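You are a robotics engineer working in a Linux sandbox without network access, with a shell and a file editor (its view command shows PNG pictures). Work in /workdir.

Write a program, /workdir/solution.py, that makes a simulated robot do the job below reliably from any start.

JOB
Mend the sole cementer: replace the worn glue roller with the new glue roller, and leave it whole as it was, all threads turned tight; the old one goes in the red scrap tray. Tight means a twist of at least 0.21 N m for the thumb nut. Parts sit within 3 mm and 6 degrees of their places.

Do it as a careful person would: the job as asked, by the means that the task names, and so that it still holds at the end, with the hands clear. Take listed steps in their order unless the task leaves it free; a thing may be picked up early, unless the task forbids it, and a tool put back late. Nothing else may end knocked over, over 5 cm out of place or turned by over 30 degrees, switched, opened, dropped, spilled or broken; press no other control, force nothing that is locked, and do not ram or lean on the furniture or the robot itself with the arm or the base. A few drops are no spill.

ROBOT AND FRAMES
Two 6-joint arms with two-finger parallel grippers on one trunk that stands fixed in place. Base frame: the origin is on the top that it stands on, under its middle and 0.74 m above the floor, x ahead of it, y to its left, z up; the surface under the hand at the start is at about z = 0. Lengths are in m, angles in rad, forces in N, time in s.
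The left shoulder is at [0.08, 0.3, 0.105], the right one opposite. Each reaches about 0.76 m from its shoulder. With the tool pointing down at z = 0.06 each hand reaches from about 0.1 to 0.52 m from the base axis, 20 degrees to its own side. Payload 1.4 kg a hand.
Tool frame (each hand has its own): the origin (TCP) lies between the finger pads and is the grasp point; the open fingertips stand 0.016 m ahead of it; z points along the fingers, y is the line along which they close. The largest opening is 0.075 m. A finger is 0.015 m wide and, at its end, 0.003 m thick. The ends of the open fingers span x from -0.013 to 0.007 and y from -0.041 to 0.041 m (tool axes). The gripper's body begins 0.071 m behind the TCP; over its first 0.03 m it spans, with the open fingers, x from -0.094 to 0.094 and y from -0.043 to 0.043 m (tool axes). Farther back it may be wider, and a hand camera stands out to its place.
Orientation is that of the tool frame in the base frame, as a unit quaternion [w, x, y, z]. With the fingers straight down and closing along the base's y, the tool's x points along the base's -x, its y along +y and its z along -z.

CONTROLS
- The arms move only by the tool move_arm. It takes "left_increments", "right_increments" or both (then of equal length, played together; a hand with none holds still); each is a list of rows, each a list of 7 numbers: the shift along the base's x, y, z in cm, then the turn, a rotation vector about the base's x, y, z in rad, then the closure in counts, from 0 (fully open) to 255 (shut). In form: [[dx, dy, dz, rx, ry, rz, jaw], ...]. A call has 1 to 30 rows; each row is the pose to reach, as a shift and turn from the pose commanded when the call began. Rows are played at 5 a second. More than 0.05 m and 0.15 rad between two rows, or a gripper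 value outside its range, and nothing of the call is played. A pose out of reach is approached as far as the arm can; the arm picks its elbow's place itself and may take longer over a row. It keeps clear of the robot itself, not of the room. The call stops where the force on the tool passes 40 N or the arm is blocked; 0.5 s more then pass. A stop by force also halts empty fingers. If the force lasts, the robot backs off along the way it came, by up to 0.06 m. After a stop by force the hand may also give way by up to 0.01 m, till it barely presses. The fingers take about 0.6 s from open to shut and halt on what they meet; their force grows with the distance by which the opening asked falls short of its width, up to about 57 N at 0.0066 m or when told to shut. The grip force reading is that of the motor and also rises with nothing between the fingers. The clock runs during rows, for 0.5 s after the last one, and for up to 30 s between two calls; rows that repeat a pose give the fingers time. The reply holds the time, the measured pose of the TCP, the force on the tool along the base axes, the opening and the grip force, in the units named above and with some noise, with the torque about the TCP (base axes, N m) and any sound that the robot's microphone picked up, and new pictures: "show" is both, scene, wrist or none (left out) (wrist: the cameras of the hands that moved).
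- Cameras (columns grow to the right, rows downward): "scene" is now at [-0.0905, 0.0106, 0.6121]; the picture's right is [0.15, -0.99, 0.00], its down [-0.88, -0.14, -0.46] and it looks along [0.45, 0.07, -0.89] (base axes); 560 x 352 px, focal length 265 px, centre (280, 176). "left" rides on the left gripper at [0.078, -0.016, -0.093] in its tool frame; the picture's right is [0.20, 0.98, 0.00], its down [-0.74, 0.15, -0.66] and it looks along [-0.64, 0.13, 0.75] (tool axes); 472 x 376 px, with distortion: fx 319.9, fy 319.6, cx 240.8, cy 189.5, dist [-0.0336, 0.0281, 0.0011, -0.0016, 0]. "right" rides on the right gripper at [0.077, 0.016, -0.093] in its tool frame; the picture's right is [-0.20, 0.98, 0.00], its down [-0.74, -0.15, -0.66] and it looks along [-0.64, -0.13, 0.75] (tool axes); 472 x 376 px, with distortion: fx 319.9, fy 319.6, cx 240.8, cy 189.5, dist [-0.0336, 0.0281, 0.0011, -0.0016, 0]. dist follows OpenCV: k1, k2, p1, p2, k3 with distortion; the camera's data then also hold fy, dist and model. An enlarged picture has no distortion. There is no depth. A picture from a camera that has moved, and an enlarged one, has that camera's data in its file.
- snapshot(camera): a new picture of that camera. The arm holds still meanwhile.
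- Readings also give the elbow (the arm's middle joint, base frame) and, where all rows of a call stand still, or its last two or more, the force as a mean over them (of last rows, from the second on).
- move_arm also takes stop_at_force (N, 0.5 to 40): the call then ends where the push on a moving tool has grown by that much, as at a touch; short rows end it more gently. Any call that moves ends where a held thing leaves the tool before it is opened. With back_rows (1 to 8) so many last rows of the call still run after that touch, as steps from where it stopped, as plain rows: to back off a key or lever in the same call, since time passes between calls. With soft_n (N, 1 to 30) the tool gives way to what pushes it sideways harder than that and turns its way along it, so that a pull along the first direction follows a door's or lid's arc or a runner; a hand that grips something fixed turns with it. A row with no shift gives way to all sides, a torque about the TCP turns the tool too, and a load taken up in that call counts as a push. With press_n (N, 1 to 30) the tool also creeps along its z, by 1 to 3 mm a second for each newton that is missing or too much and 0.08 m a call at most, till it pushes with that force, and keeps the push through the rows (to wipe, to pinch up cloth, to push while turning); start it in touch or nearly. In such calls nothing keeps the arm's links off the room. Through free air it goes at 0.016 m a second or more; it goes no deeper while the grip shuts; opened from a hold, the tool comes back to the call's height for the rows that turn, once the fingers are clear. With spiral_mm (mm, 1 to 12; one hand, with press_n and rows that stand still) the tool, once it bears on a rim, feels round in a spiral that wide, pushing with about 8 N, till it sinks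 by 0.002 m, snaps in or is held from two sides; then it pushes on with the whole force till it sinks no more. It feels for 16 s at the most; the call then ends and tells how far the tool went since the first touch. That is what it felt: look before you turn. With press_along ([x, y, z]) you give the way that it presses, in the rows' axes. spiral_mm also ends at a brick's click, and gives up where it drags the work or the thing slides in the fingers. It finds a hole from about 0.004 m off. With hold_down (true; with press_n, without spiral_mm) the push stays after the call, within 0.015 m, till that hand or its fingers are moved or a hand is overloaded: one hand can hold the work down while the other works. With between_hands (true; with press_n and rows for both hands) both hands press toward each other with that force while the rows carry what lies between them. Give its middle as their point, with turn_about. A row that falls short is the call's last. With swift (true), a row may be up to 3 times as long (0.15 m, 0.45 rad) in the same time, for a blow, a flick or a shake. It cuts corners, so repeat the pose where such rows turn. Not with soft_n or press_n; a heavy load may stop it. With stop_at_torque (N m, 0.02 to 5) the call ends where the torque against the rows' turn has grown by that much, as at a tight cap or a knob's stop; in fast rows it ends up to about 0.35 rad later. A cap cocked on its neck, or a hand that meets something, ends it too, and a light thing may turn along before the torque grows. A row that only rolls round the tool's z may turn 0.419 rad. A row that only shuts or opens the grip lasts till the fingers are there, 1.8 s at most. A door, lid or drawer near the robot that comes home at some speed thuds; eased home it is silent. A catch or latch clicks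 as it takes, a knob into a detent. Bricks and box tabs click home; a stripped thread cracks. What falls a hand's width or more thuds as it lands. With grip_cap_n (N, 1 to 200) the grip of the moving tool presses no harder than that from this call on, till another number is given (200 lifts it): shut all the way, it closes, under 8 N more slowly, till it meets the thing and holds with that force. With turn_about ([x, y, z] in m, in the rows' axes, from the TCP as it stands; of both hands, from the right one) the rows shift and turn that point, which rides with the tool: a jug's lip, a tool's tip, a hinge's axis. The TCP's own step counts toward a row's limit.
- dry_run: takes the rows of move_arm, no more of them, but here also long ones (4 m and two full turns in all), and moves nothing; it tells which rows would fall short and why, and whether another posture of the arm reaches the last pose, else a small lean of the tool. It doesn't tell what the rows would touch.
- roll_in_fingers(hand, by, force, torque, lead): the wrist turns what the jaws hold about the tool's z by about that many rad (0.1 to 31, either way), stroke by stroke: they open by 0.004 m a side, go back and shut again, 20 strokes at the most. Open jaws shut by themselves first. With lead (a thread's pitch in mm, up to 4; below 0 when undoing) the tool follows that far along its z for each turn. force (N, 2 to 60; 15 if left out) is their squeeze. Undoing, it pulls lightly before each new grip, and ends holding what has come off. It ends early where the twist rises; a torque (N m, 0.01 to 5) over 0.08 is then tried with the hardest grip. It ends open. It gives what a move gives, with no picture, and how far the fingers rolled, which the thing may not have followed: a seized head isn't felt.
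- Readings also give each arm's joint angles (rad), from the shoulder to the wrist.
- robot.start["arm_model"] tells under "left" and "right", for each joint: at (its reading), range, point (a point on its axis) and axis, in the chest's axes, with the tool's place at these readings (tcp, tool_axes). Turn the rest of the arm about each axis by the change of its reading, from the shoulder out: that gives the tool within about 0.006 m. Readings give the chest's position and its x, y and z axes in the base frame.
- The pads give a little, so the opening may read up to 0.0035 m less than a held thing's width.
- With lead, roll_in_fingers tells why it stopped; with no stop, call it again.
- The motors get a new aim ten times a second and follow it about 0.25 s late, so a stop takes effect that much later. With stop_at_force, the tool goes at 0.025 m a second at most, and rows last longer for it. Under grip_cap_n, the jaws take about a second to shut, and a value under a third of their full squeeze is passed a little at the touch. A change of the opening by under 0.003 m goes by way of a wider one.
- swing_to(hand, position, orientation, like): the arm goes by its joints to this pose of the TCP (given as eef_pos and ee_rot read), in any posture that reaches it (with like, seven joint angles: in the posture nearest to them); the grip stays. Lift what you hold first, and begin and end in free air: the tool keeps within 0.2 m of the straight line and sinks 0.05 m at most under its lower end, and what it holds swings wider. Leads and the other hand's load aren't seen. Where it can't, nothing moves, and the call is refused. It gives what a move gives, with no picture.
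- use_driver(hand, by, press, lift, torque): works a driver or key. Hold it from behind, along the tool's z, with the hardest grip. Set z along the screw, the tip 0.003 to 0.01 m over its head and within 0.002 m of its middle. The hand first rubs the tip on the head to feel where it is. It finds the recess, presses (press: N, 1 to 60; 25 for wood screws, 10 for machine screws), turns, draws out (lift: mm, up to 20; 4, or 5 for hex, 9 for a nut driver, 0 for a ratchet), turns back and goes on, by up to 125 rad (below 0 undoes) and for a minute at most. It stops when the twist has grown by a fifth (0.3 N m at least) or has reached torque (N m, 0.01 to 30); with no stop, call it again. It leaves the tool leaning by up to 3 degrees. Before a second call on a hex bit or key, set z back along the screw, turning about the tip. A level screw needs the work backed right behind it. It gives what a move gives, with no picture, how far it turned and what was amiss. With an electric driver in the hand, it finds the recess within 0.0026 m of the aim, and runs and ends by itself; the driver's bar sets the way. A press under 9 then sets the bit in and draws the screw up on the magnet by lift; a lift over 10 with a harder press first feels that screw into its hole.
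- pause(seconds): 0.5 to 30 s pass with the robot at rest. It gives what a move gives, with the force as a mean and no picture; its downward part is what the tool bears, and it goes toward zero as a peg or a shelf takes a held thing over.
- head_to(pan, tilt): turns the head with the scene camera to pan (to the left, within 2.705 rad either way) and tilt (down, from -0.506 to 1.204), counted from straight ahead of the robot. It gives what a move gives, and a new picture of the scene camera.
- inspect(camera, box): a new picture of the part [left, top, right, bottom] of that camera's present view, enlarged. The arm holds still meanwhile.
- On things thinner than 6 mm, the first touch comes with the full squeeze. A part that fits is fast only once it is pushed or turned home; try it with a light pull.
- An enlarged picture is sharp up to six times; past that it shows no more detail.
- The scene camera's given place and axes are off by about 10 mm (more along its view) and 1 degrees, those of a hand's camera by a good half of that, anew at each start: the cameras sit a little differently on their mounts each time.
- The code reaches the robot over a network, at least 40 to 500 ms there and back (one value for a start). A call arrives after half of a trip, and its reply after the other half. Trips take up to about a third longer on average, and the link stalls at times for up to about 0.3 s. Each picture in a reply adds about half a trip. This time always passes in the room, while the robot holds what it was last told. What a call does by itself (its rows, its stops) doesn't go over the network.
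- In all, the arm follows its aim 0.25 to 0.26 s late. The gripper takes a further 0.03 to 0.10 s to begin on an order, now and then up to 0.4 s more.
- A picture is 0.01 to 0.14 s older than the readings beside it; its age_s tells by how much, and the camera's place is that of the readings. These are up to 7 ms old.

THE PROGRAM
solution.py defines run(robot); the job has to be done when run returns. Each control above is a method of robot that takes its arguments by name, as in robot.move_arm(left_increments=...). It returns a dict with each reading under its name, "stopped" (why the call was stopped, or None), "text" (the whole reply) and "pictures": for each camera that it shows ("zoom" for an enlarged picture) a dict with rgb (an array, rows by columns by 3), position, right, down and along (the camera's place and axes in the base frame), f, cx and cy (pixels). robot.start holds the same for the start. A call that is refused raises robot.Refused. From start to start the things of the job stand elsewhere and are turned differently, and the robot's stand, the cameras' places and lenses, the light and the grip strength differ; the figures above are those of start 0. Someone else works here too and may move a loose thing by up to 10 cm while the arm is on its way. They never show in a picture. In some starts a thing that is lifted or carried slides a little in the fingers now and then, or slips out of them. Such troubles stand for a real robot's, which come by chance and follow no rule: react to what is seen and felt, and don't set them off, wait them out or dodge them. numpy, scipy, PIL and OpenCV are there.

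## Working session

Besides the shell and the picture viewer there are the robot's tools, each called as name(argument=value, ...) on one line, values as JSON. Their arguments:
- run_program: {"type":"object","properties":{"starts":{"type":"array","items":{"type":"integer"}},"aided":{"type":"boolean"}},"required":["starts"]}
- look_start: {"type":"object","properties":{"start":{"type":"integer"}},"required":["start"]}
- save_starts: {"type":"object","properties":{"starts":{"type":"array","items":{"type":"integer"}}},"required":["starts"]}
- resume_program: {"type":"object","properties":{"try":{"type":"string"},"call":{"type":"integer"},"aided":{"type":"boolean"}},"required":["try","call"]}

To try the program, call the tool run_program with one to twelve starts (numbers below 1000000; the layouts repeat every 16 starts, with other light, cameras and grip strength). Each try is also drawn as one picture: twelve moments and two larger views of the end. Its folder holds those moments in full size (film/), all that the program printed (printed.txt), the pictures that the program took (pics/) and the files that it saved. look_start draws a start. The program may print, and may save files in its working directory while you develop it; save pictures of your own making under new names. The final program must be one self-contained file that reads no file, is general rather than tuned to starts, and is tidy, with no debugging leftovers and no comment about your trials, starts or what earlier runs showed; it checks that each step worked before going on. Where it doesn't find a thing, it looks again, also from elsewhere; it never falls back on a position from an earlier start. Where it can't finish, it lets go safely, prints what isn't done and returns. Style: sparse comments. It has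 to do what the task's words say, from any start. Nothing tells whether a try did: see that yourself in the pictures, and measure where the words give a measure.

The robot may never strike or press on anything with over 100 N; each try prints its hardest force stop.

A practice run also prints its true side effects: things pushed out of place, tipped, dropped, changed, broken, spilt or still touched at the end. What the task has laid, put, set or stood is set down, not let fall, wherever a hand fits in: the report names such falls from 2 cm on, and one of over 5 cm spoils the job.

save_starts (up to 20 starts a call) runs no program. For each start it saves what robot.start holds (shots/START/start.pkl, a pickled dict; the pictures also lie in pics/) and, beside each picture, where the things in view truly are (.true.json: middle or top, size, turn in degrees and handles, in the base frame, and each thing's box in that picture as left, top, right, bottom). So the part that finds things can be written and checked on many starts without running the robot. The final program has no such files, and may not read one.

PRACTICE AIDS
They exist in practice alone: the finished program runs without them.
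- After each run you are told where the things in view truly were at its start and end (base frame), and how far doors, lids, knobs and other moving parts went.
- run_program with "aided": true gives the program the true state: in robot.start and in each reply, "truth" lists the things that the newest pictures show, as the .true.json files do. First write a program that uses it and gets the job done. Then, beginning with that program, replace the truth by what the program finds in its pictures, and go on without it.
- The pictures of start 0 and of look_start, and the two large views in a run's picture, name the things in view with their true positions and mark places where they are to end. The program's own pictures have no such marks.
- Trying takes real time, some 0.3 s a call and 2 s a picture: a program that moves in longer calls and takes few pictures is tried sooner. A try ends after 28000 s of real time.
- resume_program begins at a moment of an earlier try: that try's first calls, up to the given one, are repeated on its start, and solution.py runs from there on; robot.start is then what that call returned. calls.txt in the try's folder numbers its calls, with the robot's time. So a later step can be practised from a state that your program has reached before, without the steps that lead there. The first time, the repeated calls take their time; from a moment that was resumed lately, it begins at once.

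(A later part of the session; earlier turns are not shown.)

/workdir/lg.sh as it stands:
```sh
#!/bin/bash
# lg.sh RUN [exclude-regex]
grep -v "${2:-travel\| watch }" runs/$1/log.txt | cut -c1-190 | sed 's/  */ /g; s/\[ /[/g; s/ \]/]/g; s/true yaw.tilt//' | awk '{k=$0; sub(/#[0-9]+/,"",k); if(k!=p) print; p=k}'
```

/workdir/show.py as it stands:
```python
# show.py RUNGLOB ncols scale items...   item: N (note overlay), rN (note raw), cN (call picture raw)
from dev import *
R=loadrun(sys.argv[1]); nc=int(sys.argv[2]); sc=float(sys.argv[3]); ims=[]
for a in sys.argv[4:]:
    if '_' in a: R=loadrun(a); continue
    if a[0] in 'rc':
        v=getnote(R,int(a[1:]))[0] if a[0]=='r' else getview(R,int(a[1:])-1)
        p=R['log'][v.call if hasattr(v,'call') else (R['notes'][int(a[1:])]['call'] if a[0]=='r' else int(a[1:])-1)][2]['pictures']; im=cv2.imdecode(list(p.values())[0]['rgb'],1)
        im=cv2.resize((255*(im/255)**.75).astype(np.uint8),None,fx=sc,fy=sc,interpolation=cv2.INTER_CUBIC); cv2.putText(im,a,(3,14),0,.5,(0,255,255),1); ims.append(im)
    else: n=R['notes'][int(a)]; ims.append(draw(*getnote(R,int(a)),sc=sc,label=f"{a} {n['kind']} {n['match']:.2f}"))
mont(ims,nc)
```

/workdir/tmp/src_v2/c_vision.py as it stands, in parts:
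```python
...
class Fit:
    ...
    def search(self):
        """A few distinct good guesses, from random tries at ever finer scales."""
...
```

```bash
cd /workdir && ./lg.sh 017_start115 "travel\| watch \|sight" | awk '/^\[35[5-9]\]|^\[3[6-9][0-9]\]|^\[40[0-7]\]/' | cut -c1-150 | grep "pressure\|-----\|room\|plan"; ./lg.sh 017_start119 "travel\| watch \|sight" | awk '/^\[66[7-9]\]|^\[6[7-9][0-9]\]|^\[7[01][0-9]\]/' | cut -c1-150
```

```text
[367] #124 measure pressure roller n=87 0.65 [0. 0.1 0. -0. -0. -0.1]
[367] check pressure roller at [178.8 -174.2 11.3] rot [2. 0.1 0.9] err [6.8 -7.2 -5.7]  -90.0 11
[371] ----- park pressure roller
[371] plan right cost -1.00 702 34 52 [-0.2 3.4 -99.9]
[373] #129 measure pressure roller n=56 0.49 [-7. 11.6 -0.8 -0.3 -0. 0.3]
[373] check pressure roller at [171.8 -162.6 10.5] rot [1.7 0.1 1.2] err [-0.2 4.4 -6.5]  -90.0 11
[375] #131 measure pressure roller n=63 0.54 [1. 2.2 -1.1 0.3 0. 0.1]
[375] check pressure roller at [172.8 -160.4 9.4] rot [2. 0.1 1.3] err [0.8 6.6 -7.6]  -90.0 11
[377] #133 measure pressure roller n=81 0.49 [0.3 7.5 2.3 -3.1 -0. -1.9]
[377] check pressure roller at [173.1 -152.9 11.6] rot [-1.1 0.1 -0.6] err [1.1 14.1 -5.4]  -90.0 11
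[379] seized pressure roller 0.0335 58.9
[381] #135 measure pressure roller n=66 0.59 [1.7 -1.5 -0.5 -0.1 0. 0.2]
[381] check pressure roller at [175.4 -153.4 28.2] rot [-0.9 -0.2 -0.3] err [1.4 11.6 -5.8]  -90.0 8
[381] room 0 0.0 0.0
[383] #137 measure pressure roller n=70 0.63 [0. -0.3 0. 0.1 0. -0.]
[383] check pressure roller at [175.6 -164.5 29.] rot [0.3 -0.1 -0.] err [1.6 11.5 -5.]  -90.0 8
[392] #139 measure pressure roller n=67 0.63 [0.5 0.1 -6.2 -0.1 -0. 0.6]
[392] check pressure roller at [176.3 -164.1 6.] rot [-0.1 -0.1 0.6] err [2.3 11.9 -11.]  -90.0 8
[403] #145 measure pressure roller n=82 0.62 [7.3 -20. 0.3 -0.4 0. -0.7]
[403] check pressure roller at [183.6 -184.1 6.3] rot [-0.5 -0.1 -0.2] err [9.6 -8.1 -10.7]  -90.0 8
[407] ----- park pressure roller
[407] TROUBLE the pressure roller lies where no hand can take it
[667] #266 measure worn glue roller n=142 0.87 [-0. -0. 0. 0.3 -0. 0.]
[667] check worn glue roller at [260.2 417.2 22.7] rot [-0. -0.5 178.3] err [2.2 3.2 -3.3]  88.0 12
[668] #267 measure thumb nut n=34 0.76 [-0. 0. 0. -0. 0. -0.]
[668] check thumb nut at [349.7 -77.6 7.5] rot [-0. 0. -0.] err [1.7 0.4 -0.5]  -32.0 0
[668] ----- fit thumb nut
[670] #269 measure thumb nut n=5 0.26 [-40.2 43.8 6.8 -0.5 -0.5 0.1]
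[670] check thumb nut at [349.7 -77.6 7.5] rot [-0. 0. -0.] err [13.7 54.4 -0.5]  -32.0 0
[670] TROUBLE the thumb nut is not where it was
[670] ===== round 16 t=1242.7
[672] #270 measure scrap tray n=56 0.73 [0.3 -0. -0. 0. 0.1 0.7]
[672] check scrap tray at [267.3 414.6 12.8] rot [1.2 1.3 -2.] err [5.3 5.6 -5.2]  -92.0 0
[673] #271 measure worn glue roller n=140 0.86 [-0. -0. 0. 0.3 -0. -0.]
[673] check worn glue roller at [260.2 417.2 22.7] rot [-0. -0.5 178.3] err [2.2 3.2 -3.3]  88.0 12
[676] #272 recall thumb nut 0.00 [354.7 -72.7 7.4 -0. -0. 0.6]
[677] #273 find thumb nut odd=0.7 0.70 [340.4 -126.2 12.1 -30.4 -23.4 80.3]
[677] check thumb nut at [334.6 -130.9 12.1] rot [-30.5 -23.2 79.7] err [-1.4 1.1 4.1]  -32.0 0
[677] ----- fit thumb nut
[679] #275 measure thumb nut n=12 0.45 [-1.7 -0.1 -2.9 0.1 -0. 0.9]
[679] check thumb nut at [332.9 -131. 9.2] rot [24.5 -31.2 -93.9] err [-3.1 1. 1.2]  -32.0 0
[681] #277 measure thumb nut n=23 0.42 [0.5 0.3 -0.1 -0. 0.1 -0.1]
[681] check thumb nut at [333.4 -130.7 9.2] rot [24.4 -31.1 -93.9] err [-2.6 1.3 1.2]  -32.0 0
[683] #279 measure thumb nut n=24 0.42 [1.8 -0.3 1.6 0.1 1.1 -0.1]
[683] check thumb nut at [335.2 -131. 10.8] rot [23.6 -30.3 -94.2] err [-0.8 1. 2.8]  -32.0 0
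[687] seized thumb nut 0.0268 53.0
[688] lift [0.2 0.3 -1.2 -0.2 0.3 0.1] [0.5 -0.8 -1.8] 0.0268
[689] #281 measure thumb nut n=17 0.78 [2.1 -0.7 -3. 4.3 32.4 -1.2]
[689] check thumb nut at [337.5 -131.5 17.5] rot [-1.1 -2.6 -97.9] err [1.5 0.5 -0.5]  -31.0 2
[692] #283 measure thumb nut n=12 0.69 [-0. -0. -0.1 -1. 0.3 0.]
[692] check thumb nut at [152.3 0.6 155.3] rot [-1.2 0.5 -17.7] err [0.3 0.6 0.3]  49.0 2
[692] slide [0.1 -8.9 -0.5 33.5 -0.1 0.]
[692] TROUBLE the thumb nut sits askew in the fingers
[692] ===== round 17 t=1278.0
[692] room 0 0.0 0.0
[694] #286 measure thumb nut n=15 0.72 [0.1 0. 0.1 -0.3 0.2 -0.]
[694] check thumb nut at [345.7 -69.9 21.5] rot [-0.6 -0.5 0.8] err [0.7 5.1 1.5]  67.0 1
[697] down 0.003 [-0.3 1. 0.6 0.4 0.1 0.1] [-1.4 -0.2 5.]
[701] #288 measure thumb nut n=41 0.82 [1.4 -1.2 0.2 -0.4 -0.4 -0.]
[701] check thumb nut at [346.1 -75. 8.6] rot [-0. -0.3 0.] err [1.1 5. 0.6]  66.0 0
[704] #289 measure scrap tray n=49 0.78 [2.3 1.4 0. 0.2 -0.7 -0.4]
[704] check scrap tray at [269.3 415.9 12.9] rot [1.4 0.6 -2.4] err [7.3 6.9 -5.1]  -92.0 0
[705] #290 measure worn glue roller n=93 0.83 [1.5 1.1 0. -0. 0. -0.2]
[705] check worn glue roller at [261.7 418.2 22.8] rot [0. 0. 178.1] err [3.7 4.2 -3.2]  88.0 12
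[707] #291 measure thumb nut n=35 0.77 [-1.8 -6.9 -0. 0. 0. 0.]
[707] check thumb nut at [344.3 -82. 7.5] rot [0. 0. 0.] err [-0.7 -2. -0.5]  66.0 0
[707] ----- fit thumb nut
[709] #293 measure thumb nut n=32 0.70 [-0.4 2.5 0. -0.3 0.1 0.]
[709] check thumb nut at [343.8 -79.5 7.5] rot [-0.3 0.1 0.] err [-1.2 0.5 -0.5]  66.0 0
[711] #295 measure thumb nut n=36 0.71 [-0.4 -0.2 -0.1 -0.3 0.1 0.]
[711] check thumb nut at [343.4 -79.7 7.4] rot [-0.6 0.2 0.] err [-1.6 0.3 -0.6]  66.0 0
[713] #297 measure thumb nut n=41 0.70 [-0.1 0.5 -0.1 -0.2 0. 0.]
[713] check thumb nut at [343.3 -79.1 7.3] rot [-0.8 0.2 0.] err [-1.7 0.9 -0.7]  66.0 0
[714] seized thumb nut 0.0268 53.0
[715] lift [-0.5 -0.3 -2.8 -0.4 0.6 0.] [-1.1 -0.8 -1.8] 0.0268
[716] #299 measure thumb nut n=20 0.76 [-0.7 0.4 -0. -0.1 -0.2 0.]
[716] check thumb nut at [342. -79.1 15.8] rot [-1.3 0.6 0.1] err [-2. 1.9 -0.2]  67.0 1
[719] #301 measure thumb nut n=29 0.79 [0. -0.2 -0.1 -0.1 -0.2 0.]
[719] check thumb nut at [151.9 4.5 151.] rot [-0.8 0.3 -17.7] err [-0.1 -0.5 -0.]  49.0 1
[719] slide [0. -0.9 -1.2 -0.1 0.9 0.]
```

```bash
cd /workdir && python3 show.py 017_start115 2 1.6 124 r124 133 r133 139 r139
```

```text
(no output)
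```

View /workdir/tmp/a.png

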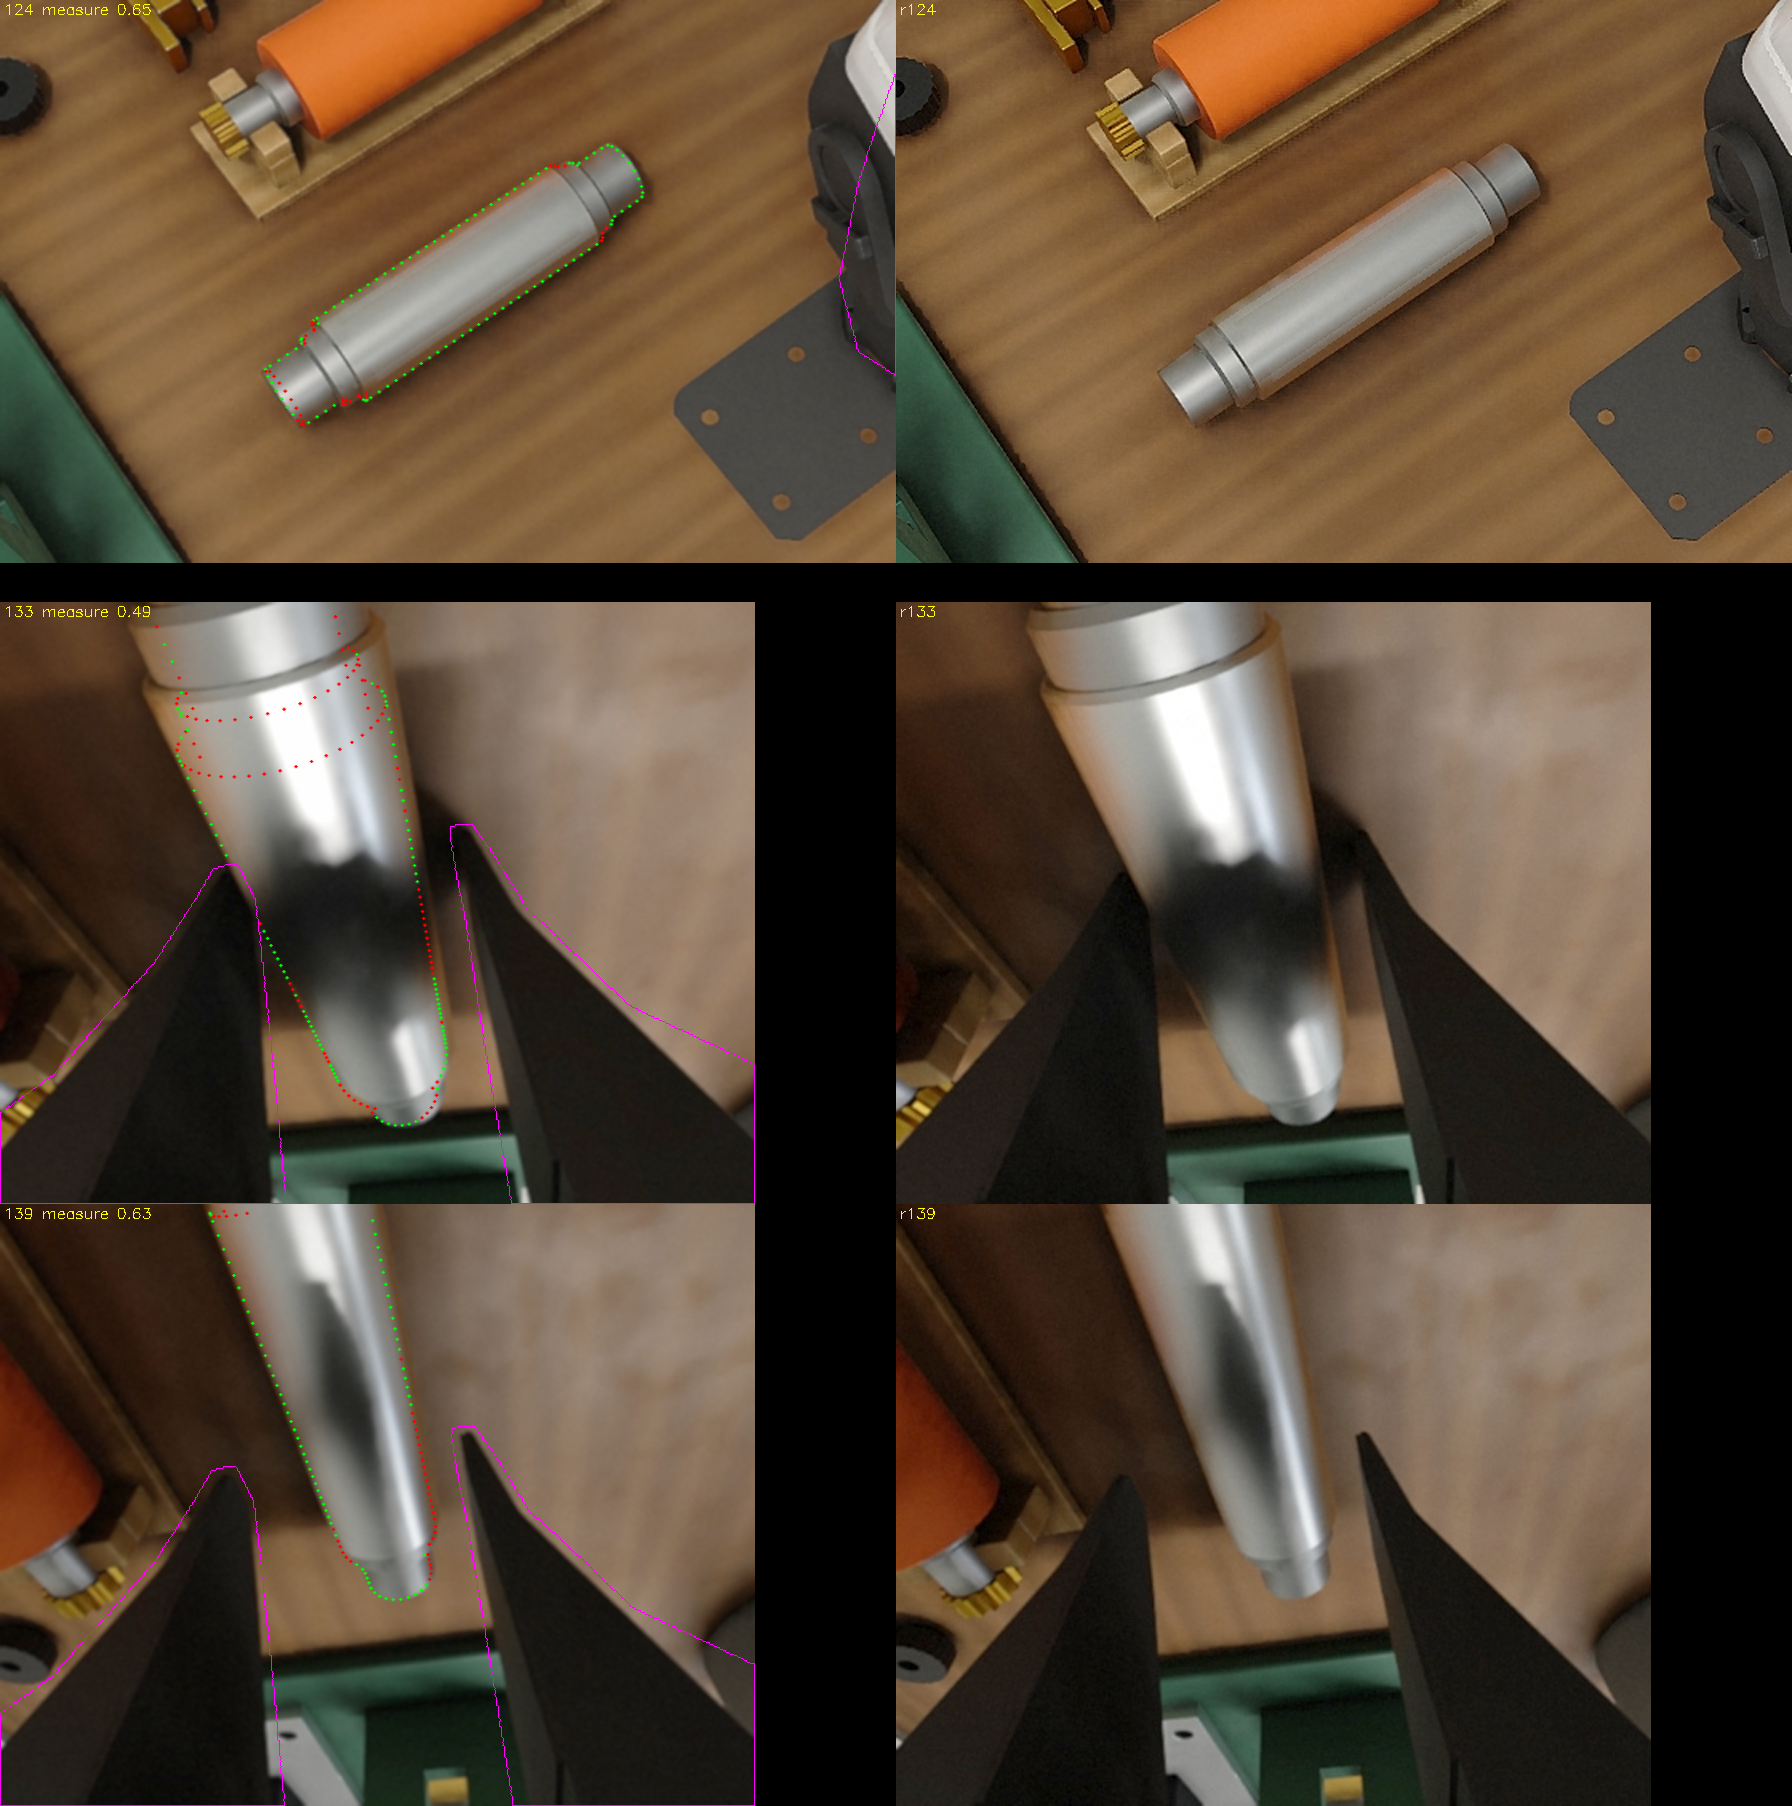

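```bash
cd /workdir && cat > errs.py <<'EOF'
import sys,glob,re,numpy as np
from collections import defaultdict
np.set_printoptions(precision=1,suppress=True,linewidth=220)
D=defaultdict(list)
for f in sorted(glob.glob(f'runs/{sys.argv[1]}*/log.txt')):
    act='?'; cnt=defaultdict(int)
    for l in open(f):
        if '=====' in l: act='stock'; cnt=defaultdict(int)
        if '-----' in l: act=l.split()[2]; cnt=defaultdict(int)
        m=re.search(r'measure (.*) n=\d+ ([\d.]+)',l)
        if m: match=float(m[2])
        m=re.search(r'check (.*) at .* err \[(.*?)\]',l)
        if m and match:
            cnt[m[1]]+=1; D[(m[1],act,cnt[m[1]] if act!='stock' else 0)].append([*map(float,m[2].split()),match]); match=None
for k in sorted(D):
    a=np.array(D[k])
    if len(a)>2: print('%-17s %-6s %d n=%3d'%(*k,len(a)),'mean',a[:,:3].mean(0),'sd',a[:,:3].std(0),'max',abs(a[:,:3]).max(0),'match %.2f min %.2f'%(a[:,3].mean(),a[:,3].min()))
EOF
python3 errs.py 017 | sed 's/\[ */[/g; s/ *\]/]/g; s/  */ /g'
```

```text
bridge plate fit 1 n= 7 mean [-0. -0.9 -0.9] sd [0.3 0.3 0.3] max [0.4 1.3 1.4] match 0.94 min 0.94
bridge plate fit 2 n= 7 mean [0. -0.7 -0.8] sd [0.3 0.4 0.5] max [0.5 1.3 1.4] match 0.94 min 0.93
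bridge plate fit 3 n= 7 mean [-0.2 -1.2 -0.5] sd [0.3 0.7 0.7] max [0.6 2.2 1.2] match 0.92 min 0.86
bridge plate fit 4 n= 7 mean [-0.2 -1.1 -0.8] sd [0.4 0.8 0.6] max [0.9 2.1 1.6] match 0.94 min 0.94
bridge plate fit 5 n= 7 mean [0. -0. -0.2] sd [0.3 0.5 0.3] max [0.5 0.9 0.6] match 0.89 min 0.86
bridge plate fit 6 n= 7 mean [0.2 -0.3 -0.] sd [0.2 0.3 0.3] max [0.5 0.8 0.5] match 0.91 min 0.89
bridge plate fit 7 n= 7 mean [-0.3 -0.1 0.2] sd [0.3 0.2 0.1] max [0.5 0.3 0.3] match 0.89 min 0.88
bridge plate park 1 n= 8 mean [-0.2 0. -0.1] sd [0.4 0.2 0.3] max [1. 0.4 0.5] match 0.89 min 0.86
bridge plate park 2 n= 8 mean [-0.5 -1.3 -1.] sd [0.4 0.4 0.6] max [1.1 2. 2.] match 0.95 min 0.94
bridge plate park 3 n= 8 mean [-0.5 -1.3 -1.] sd [0.4 0.3 0.4] max [1.1 1.9 1.8] match 0.94 min 0.93
bridge plate stock 0 n= 73 mean [0.2 -1.1 0.8] sd [3.8 2.2 1.2] max [7.1 5. 2.5] match 0.74 min 0.61
gap block fit 1 n= 14 mean [0.3 1.6 -0.6] sd [0.8 1.6 1.] max [1.9 4.4 2.3] match 0.68 min 0.63
gap block fit 2 n= 14 mean [0.3 1.3 -0.6] sd [0.7 2. 1.2] max [1.8 4.3 2.3] match 0.68 min 0.63
gap block fit 3 n= 14 mean [0.2 0.8 -0.3] sd [1.3 2.5 1.3] max [3.9 4.6 2.2] match 0.66 min 0.59
gap block fit 4 n= 14 mean [0.2 1.1 0.4] sd [1. 2.4 1.7] max [3.1 5.7 2.9] match 0.75 min 0.69
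gap block fit 5 n= 14 mean [-0.1 0.1 0.6] sd [0.3 0.3 0.3] max [0.6 0.7 1.1] match 0.81 min 0.75
gap block fit 6 n= 14 mean [-0.2 0. 0.6] sd [0.3 0.3 0.3] max [0.7 0.6 1.2] match 0.79 min 0.72
gap block fit 7 n= 14 mean [0. -0.1 0.1] sd [0.3 0.3 0.3] max [0.6 0.7 0.5] match 0.79 min 0.68
gap block fit 8 n= 4 mean [-0. -0.4 0.7] sd [0.3 0.1 0.3] max [0.6 0.6 1.2] match 0.84 min 0.82
gap block park 1 n= 16 mean [-0. 0.1 0.2] sd [0.3 0.3 0.3] max [0.7 0.5 0.7] match 0.80 min 0.69
gap block park 2 n= 16 mean [-0.2 0.3 -0.6] sd [1.2 1.7 1.5] max [3.1 4.4 2.7] match 0.75 min 0.68
gap block park 3 n= 16 mean [0.2 0.4 -0.9] sd [1. 1.8 1.5] max [2.5 4.3 3.4] match 0.67 min 0.61
gap block stock 0 n= 71 mean [0.7 -1. -0.] sd [4.2 3.1 0.] max [10.5 8.3 0.2] match 0.71 min 0.64
new glue roller fit 1 n= 7 mean [-0.5 0.9 0.9] sd [0.7 2.6 0.9] max [1.5 4.5 2.3] match 0.87 min 0.84
new glue roller fit 2 n= 7 mean [-0.4 0.7 1.9] sd [0.5 1.8 1.] max [1.2 3. 3.7] match 0.83 min 0.73
new glue roller fit 3 n= 7 mean [-0.5 1.3 0.4] sd [0.5 1.2 0.7] max [1.4 2.7 1.6] match 0.79 min 0.75
new glue roller fit 4 n= 7 mean [-0.5 1.7 1.] sd [0.7 0.9 0.5] max [1.4 2.8 1.7] match 0.75 min 0.72
new glue roller fit 5 n= 7 mean [0. -0.3 0.4] sd [0.3 0.3 0.2] max [0.4 0.7 0.7] match 0.78 min 0.73
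new glue roller fit 6 n= 7 mean [-0.1 -0.1 0.5] sd [0.2 0.3 0.3] max [0.4 0.6 0.9] match 0.77 min 0.73
new glue roller fit 7 n= 7 mean [-0. -0.2 0.1] sd [0.3 0.4 0.4] max [0.5 0.7 0.7] match 0.79 min 0.75
new glue roller fit 8 n= 7 mean [0.1 0. 0.] sd [0.3 0.3 0.2] max [0.6 0.6 0.3] match 0.85 min 0.81
new glue roller stock 0 n= 69 mean [-0.6 -0.3 -0.] sd [4.8 4. 0.1] max [11.2 9.1 0.2] match 0.79 min 0.67
pressure roller fit 1 n= 7 mean [-0.2 3.5 -1.4] sd [0.5 2.3 0.7] max [0.9 7.9 2.5] match 0.57 min 0.52
pressure roller fit 2 n= 7 mean [-0.3 4.1 -1.4] sd [0.6 2.2 0.6] max [1.5 8.8 2.5] match 0.54 min 0.50
pressure roller fit 3 n= 7 mean [-0.3 4.4 -1.] sd [0.5 2.3 0.4] max [1.1 9.3 1.7] match 0.59 min 0.53
pressure roller fit 4 n= 7 mean [0.3 4.3 -0.4] sd [0.4 2.2 0.3] max [1.1 9.4 0.8] match 0.60 min 0.52
pressure roller fit 5 n= 7 mean [0.1 0.1 0.1] sd [0.3 0.2 0.3] max [0.5 0.4 0.6] match 0.68 min 0.63
pressure roller fit 6 n= 7 mean [0. -0.1 0.] sd [0.3 0.3 0.3] max [0.5 0.6 0.4] match 0.67 min 0.61
pressure roller fit 7 n= 7 mean [0. -0.2 -0.3] sd [0.4 0.3 0.1] max [0.6 0.6 0.5] match 0.73 min 0.67
pressure roller park 1 n= 9 mean [0. 0.6 -0.5] sd [0.3 1.4 2.1] max [0.5 4.4 6.5] match 0.64 min 0.49
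pressure roller park 2 n= 9 mean [-0.2 1.6 -1.3] sd [0.5 2. 2.5] max [1.2 6.6 7.6] match 0.59 min 0.54
pressure roller park 3 n= 9 mean [-0.1 3.9 -2.4] sd [0.9 4.1 1.8] max [1.8 14.1 5.9] match 0.55 min 0.49
pressure roller stock 0 n= 58 mean [-0.2 -0.1 -1.3] sd [6.8 4.8 3.2] max [14.1 8.5 10.7] match 0.63 min 0.49
scrap tray scrap 1 n= 8 mean [-2.5 3.2 -2.4] sd [3.1 4.9 1.3] max [6.9 12.6 5.1] match 0.86 min 0.78
scrap tray stock 0 n=112 mean [2. 1.3 -2.] sd [4.5 4.3 1.5] max [10.3 9.5 5.2] match 0.70 min 0.51
thumb nut fit 1 n= 16 mean [0.1 2.9 -0.4] sd [3.6 13.3 0.6] max [13.7 54.4 1.4] match 0.65 min 0.26
thumb nut fit 2 n= 15 mean [-0.6 -0.5 -0.3] sd [1.1 0.9 0.7] max [2.6 2.4 1.5] match 0.67 min 0.42
thumb nut fit 3 n= 15 mean [-0.5 -0.5 -0.2] sd [1.3 1.1 1.] max [2.1 2.9 2.8] match 0.64 min 0.42
thumb nut fit 4 n= 15 mean [-0.4 -0.4 0.] sd [1.1 1.5 0.8] max [2. 4.6 2.4] match 0.72 min 0.59
thumb nut fit 5 n= 15 mean [0.1 -0.1 -0.] sd [0.6 0.8 0.7] max [2. 2.8 2.5] match 0.73 min 0.67
thumb nut fit 6 n= 14 mean [0. -0.2 -0.] sd [0.4 0.7 0.9] max [1.3 2.1 2.8] match 0.73 min 0.62
thumb nut fit 7 n= 14 mean [0.1 -0.2 0.4] sd [0.5 0.6 1.] max [1.9 2.5 3.2] match 0.80 min 0.73
thumb nut park 1 n= 16 mean [-0.2 0.2 -0.] sd [0.4 0.4 0.5] max [0.8 0.8 1.1] match 0.76 min 0.60
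thumb nut park 2 n= 16 mean [-1.3 -0.9 -1.8] sd [1.9 2.2 0.9] max [5.9 4.8 3.6] match 0.78 min 0.76
thumb nut park 3 n= 16 mean [-1.3 -0.6 -1.2] sd [1.9 2. 0.9] max [6. 5.8 2.9] match 0.69 min 0.62
thumb nut stock 0 n=194 mean [0.6 -0.8 -0.5] sd [3.8 2.7 0.2] max [11.1 9.1 1.5] match 0.72 min 0.65
worn glue roller scrap 1 n= 8 mean [0.1 0. 0.2] sd [0.3 0.3 0.3] max [0.5 0.4 0.6] match 0.69 min 0.63
worn glue roller scrap 2 n= 8 mean [-1.7 4.9 0.6] sd [1.7 1.1 1.] max [4.1 6.6 1.6] match 0.71 min 0.63
worn glue roller scrap 3 n= 8 mean [-2.3 4.5 0.9] sd [2. 1.9 0.8] max [5.8 6.6 1.9] match 0.85 min 0.79
worn glue roller stock 0 n= 64 mean [1.3 0.2 -1.2] sd [4.1 3.4 1.5] max [7.5 5.8 3.3] match 0.83 min 0.71
```

```bash
cd /workdir && ls && wc -l src/*
```

```text
__pycache__
base0.py
build.sh
crop.py
dev.py
devfoot.py
errs.py
exp.py
fake.py
kin.py
lg.sh
mont.py
pics
rd.py
res.py
resume.py
runs
shots
show.py
solution.py
src
start0
t1.py
t10.py
t11.py
t12.py
t13.py
t14.py
t15.py
t16.py
t2.py
t3.py
t4.py
t5.py
t6.py
t7.py
t8.py
t9.py
tmp
  247 src/a_geom.py
  219 src/b_model.py
  214 src/c_vision.py
  219 src/d_arm.py
  282 src/e_world.py
  503 src/f_job.py
 1684 total
```

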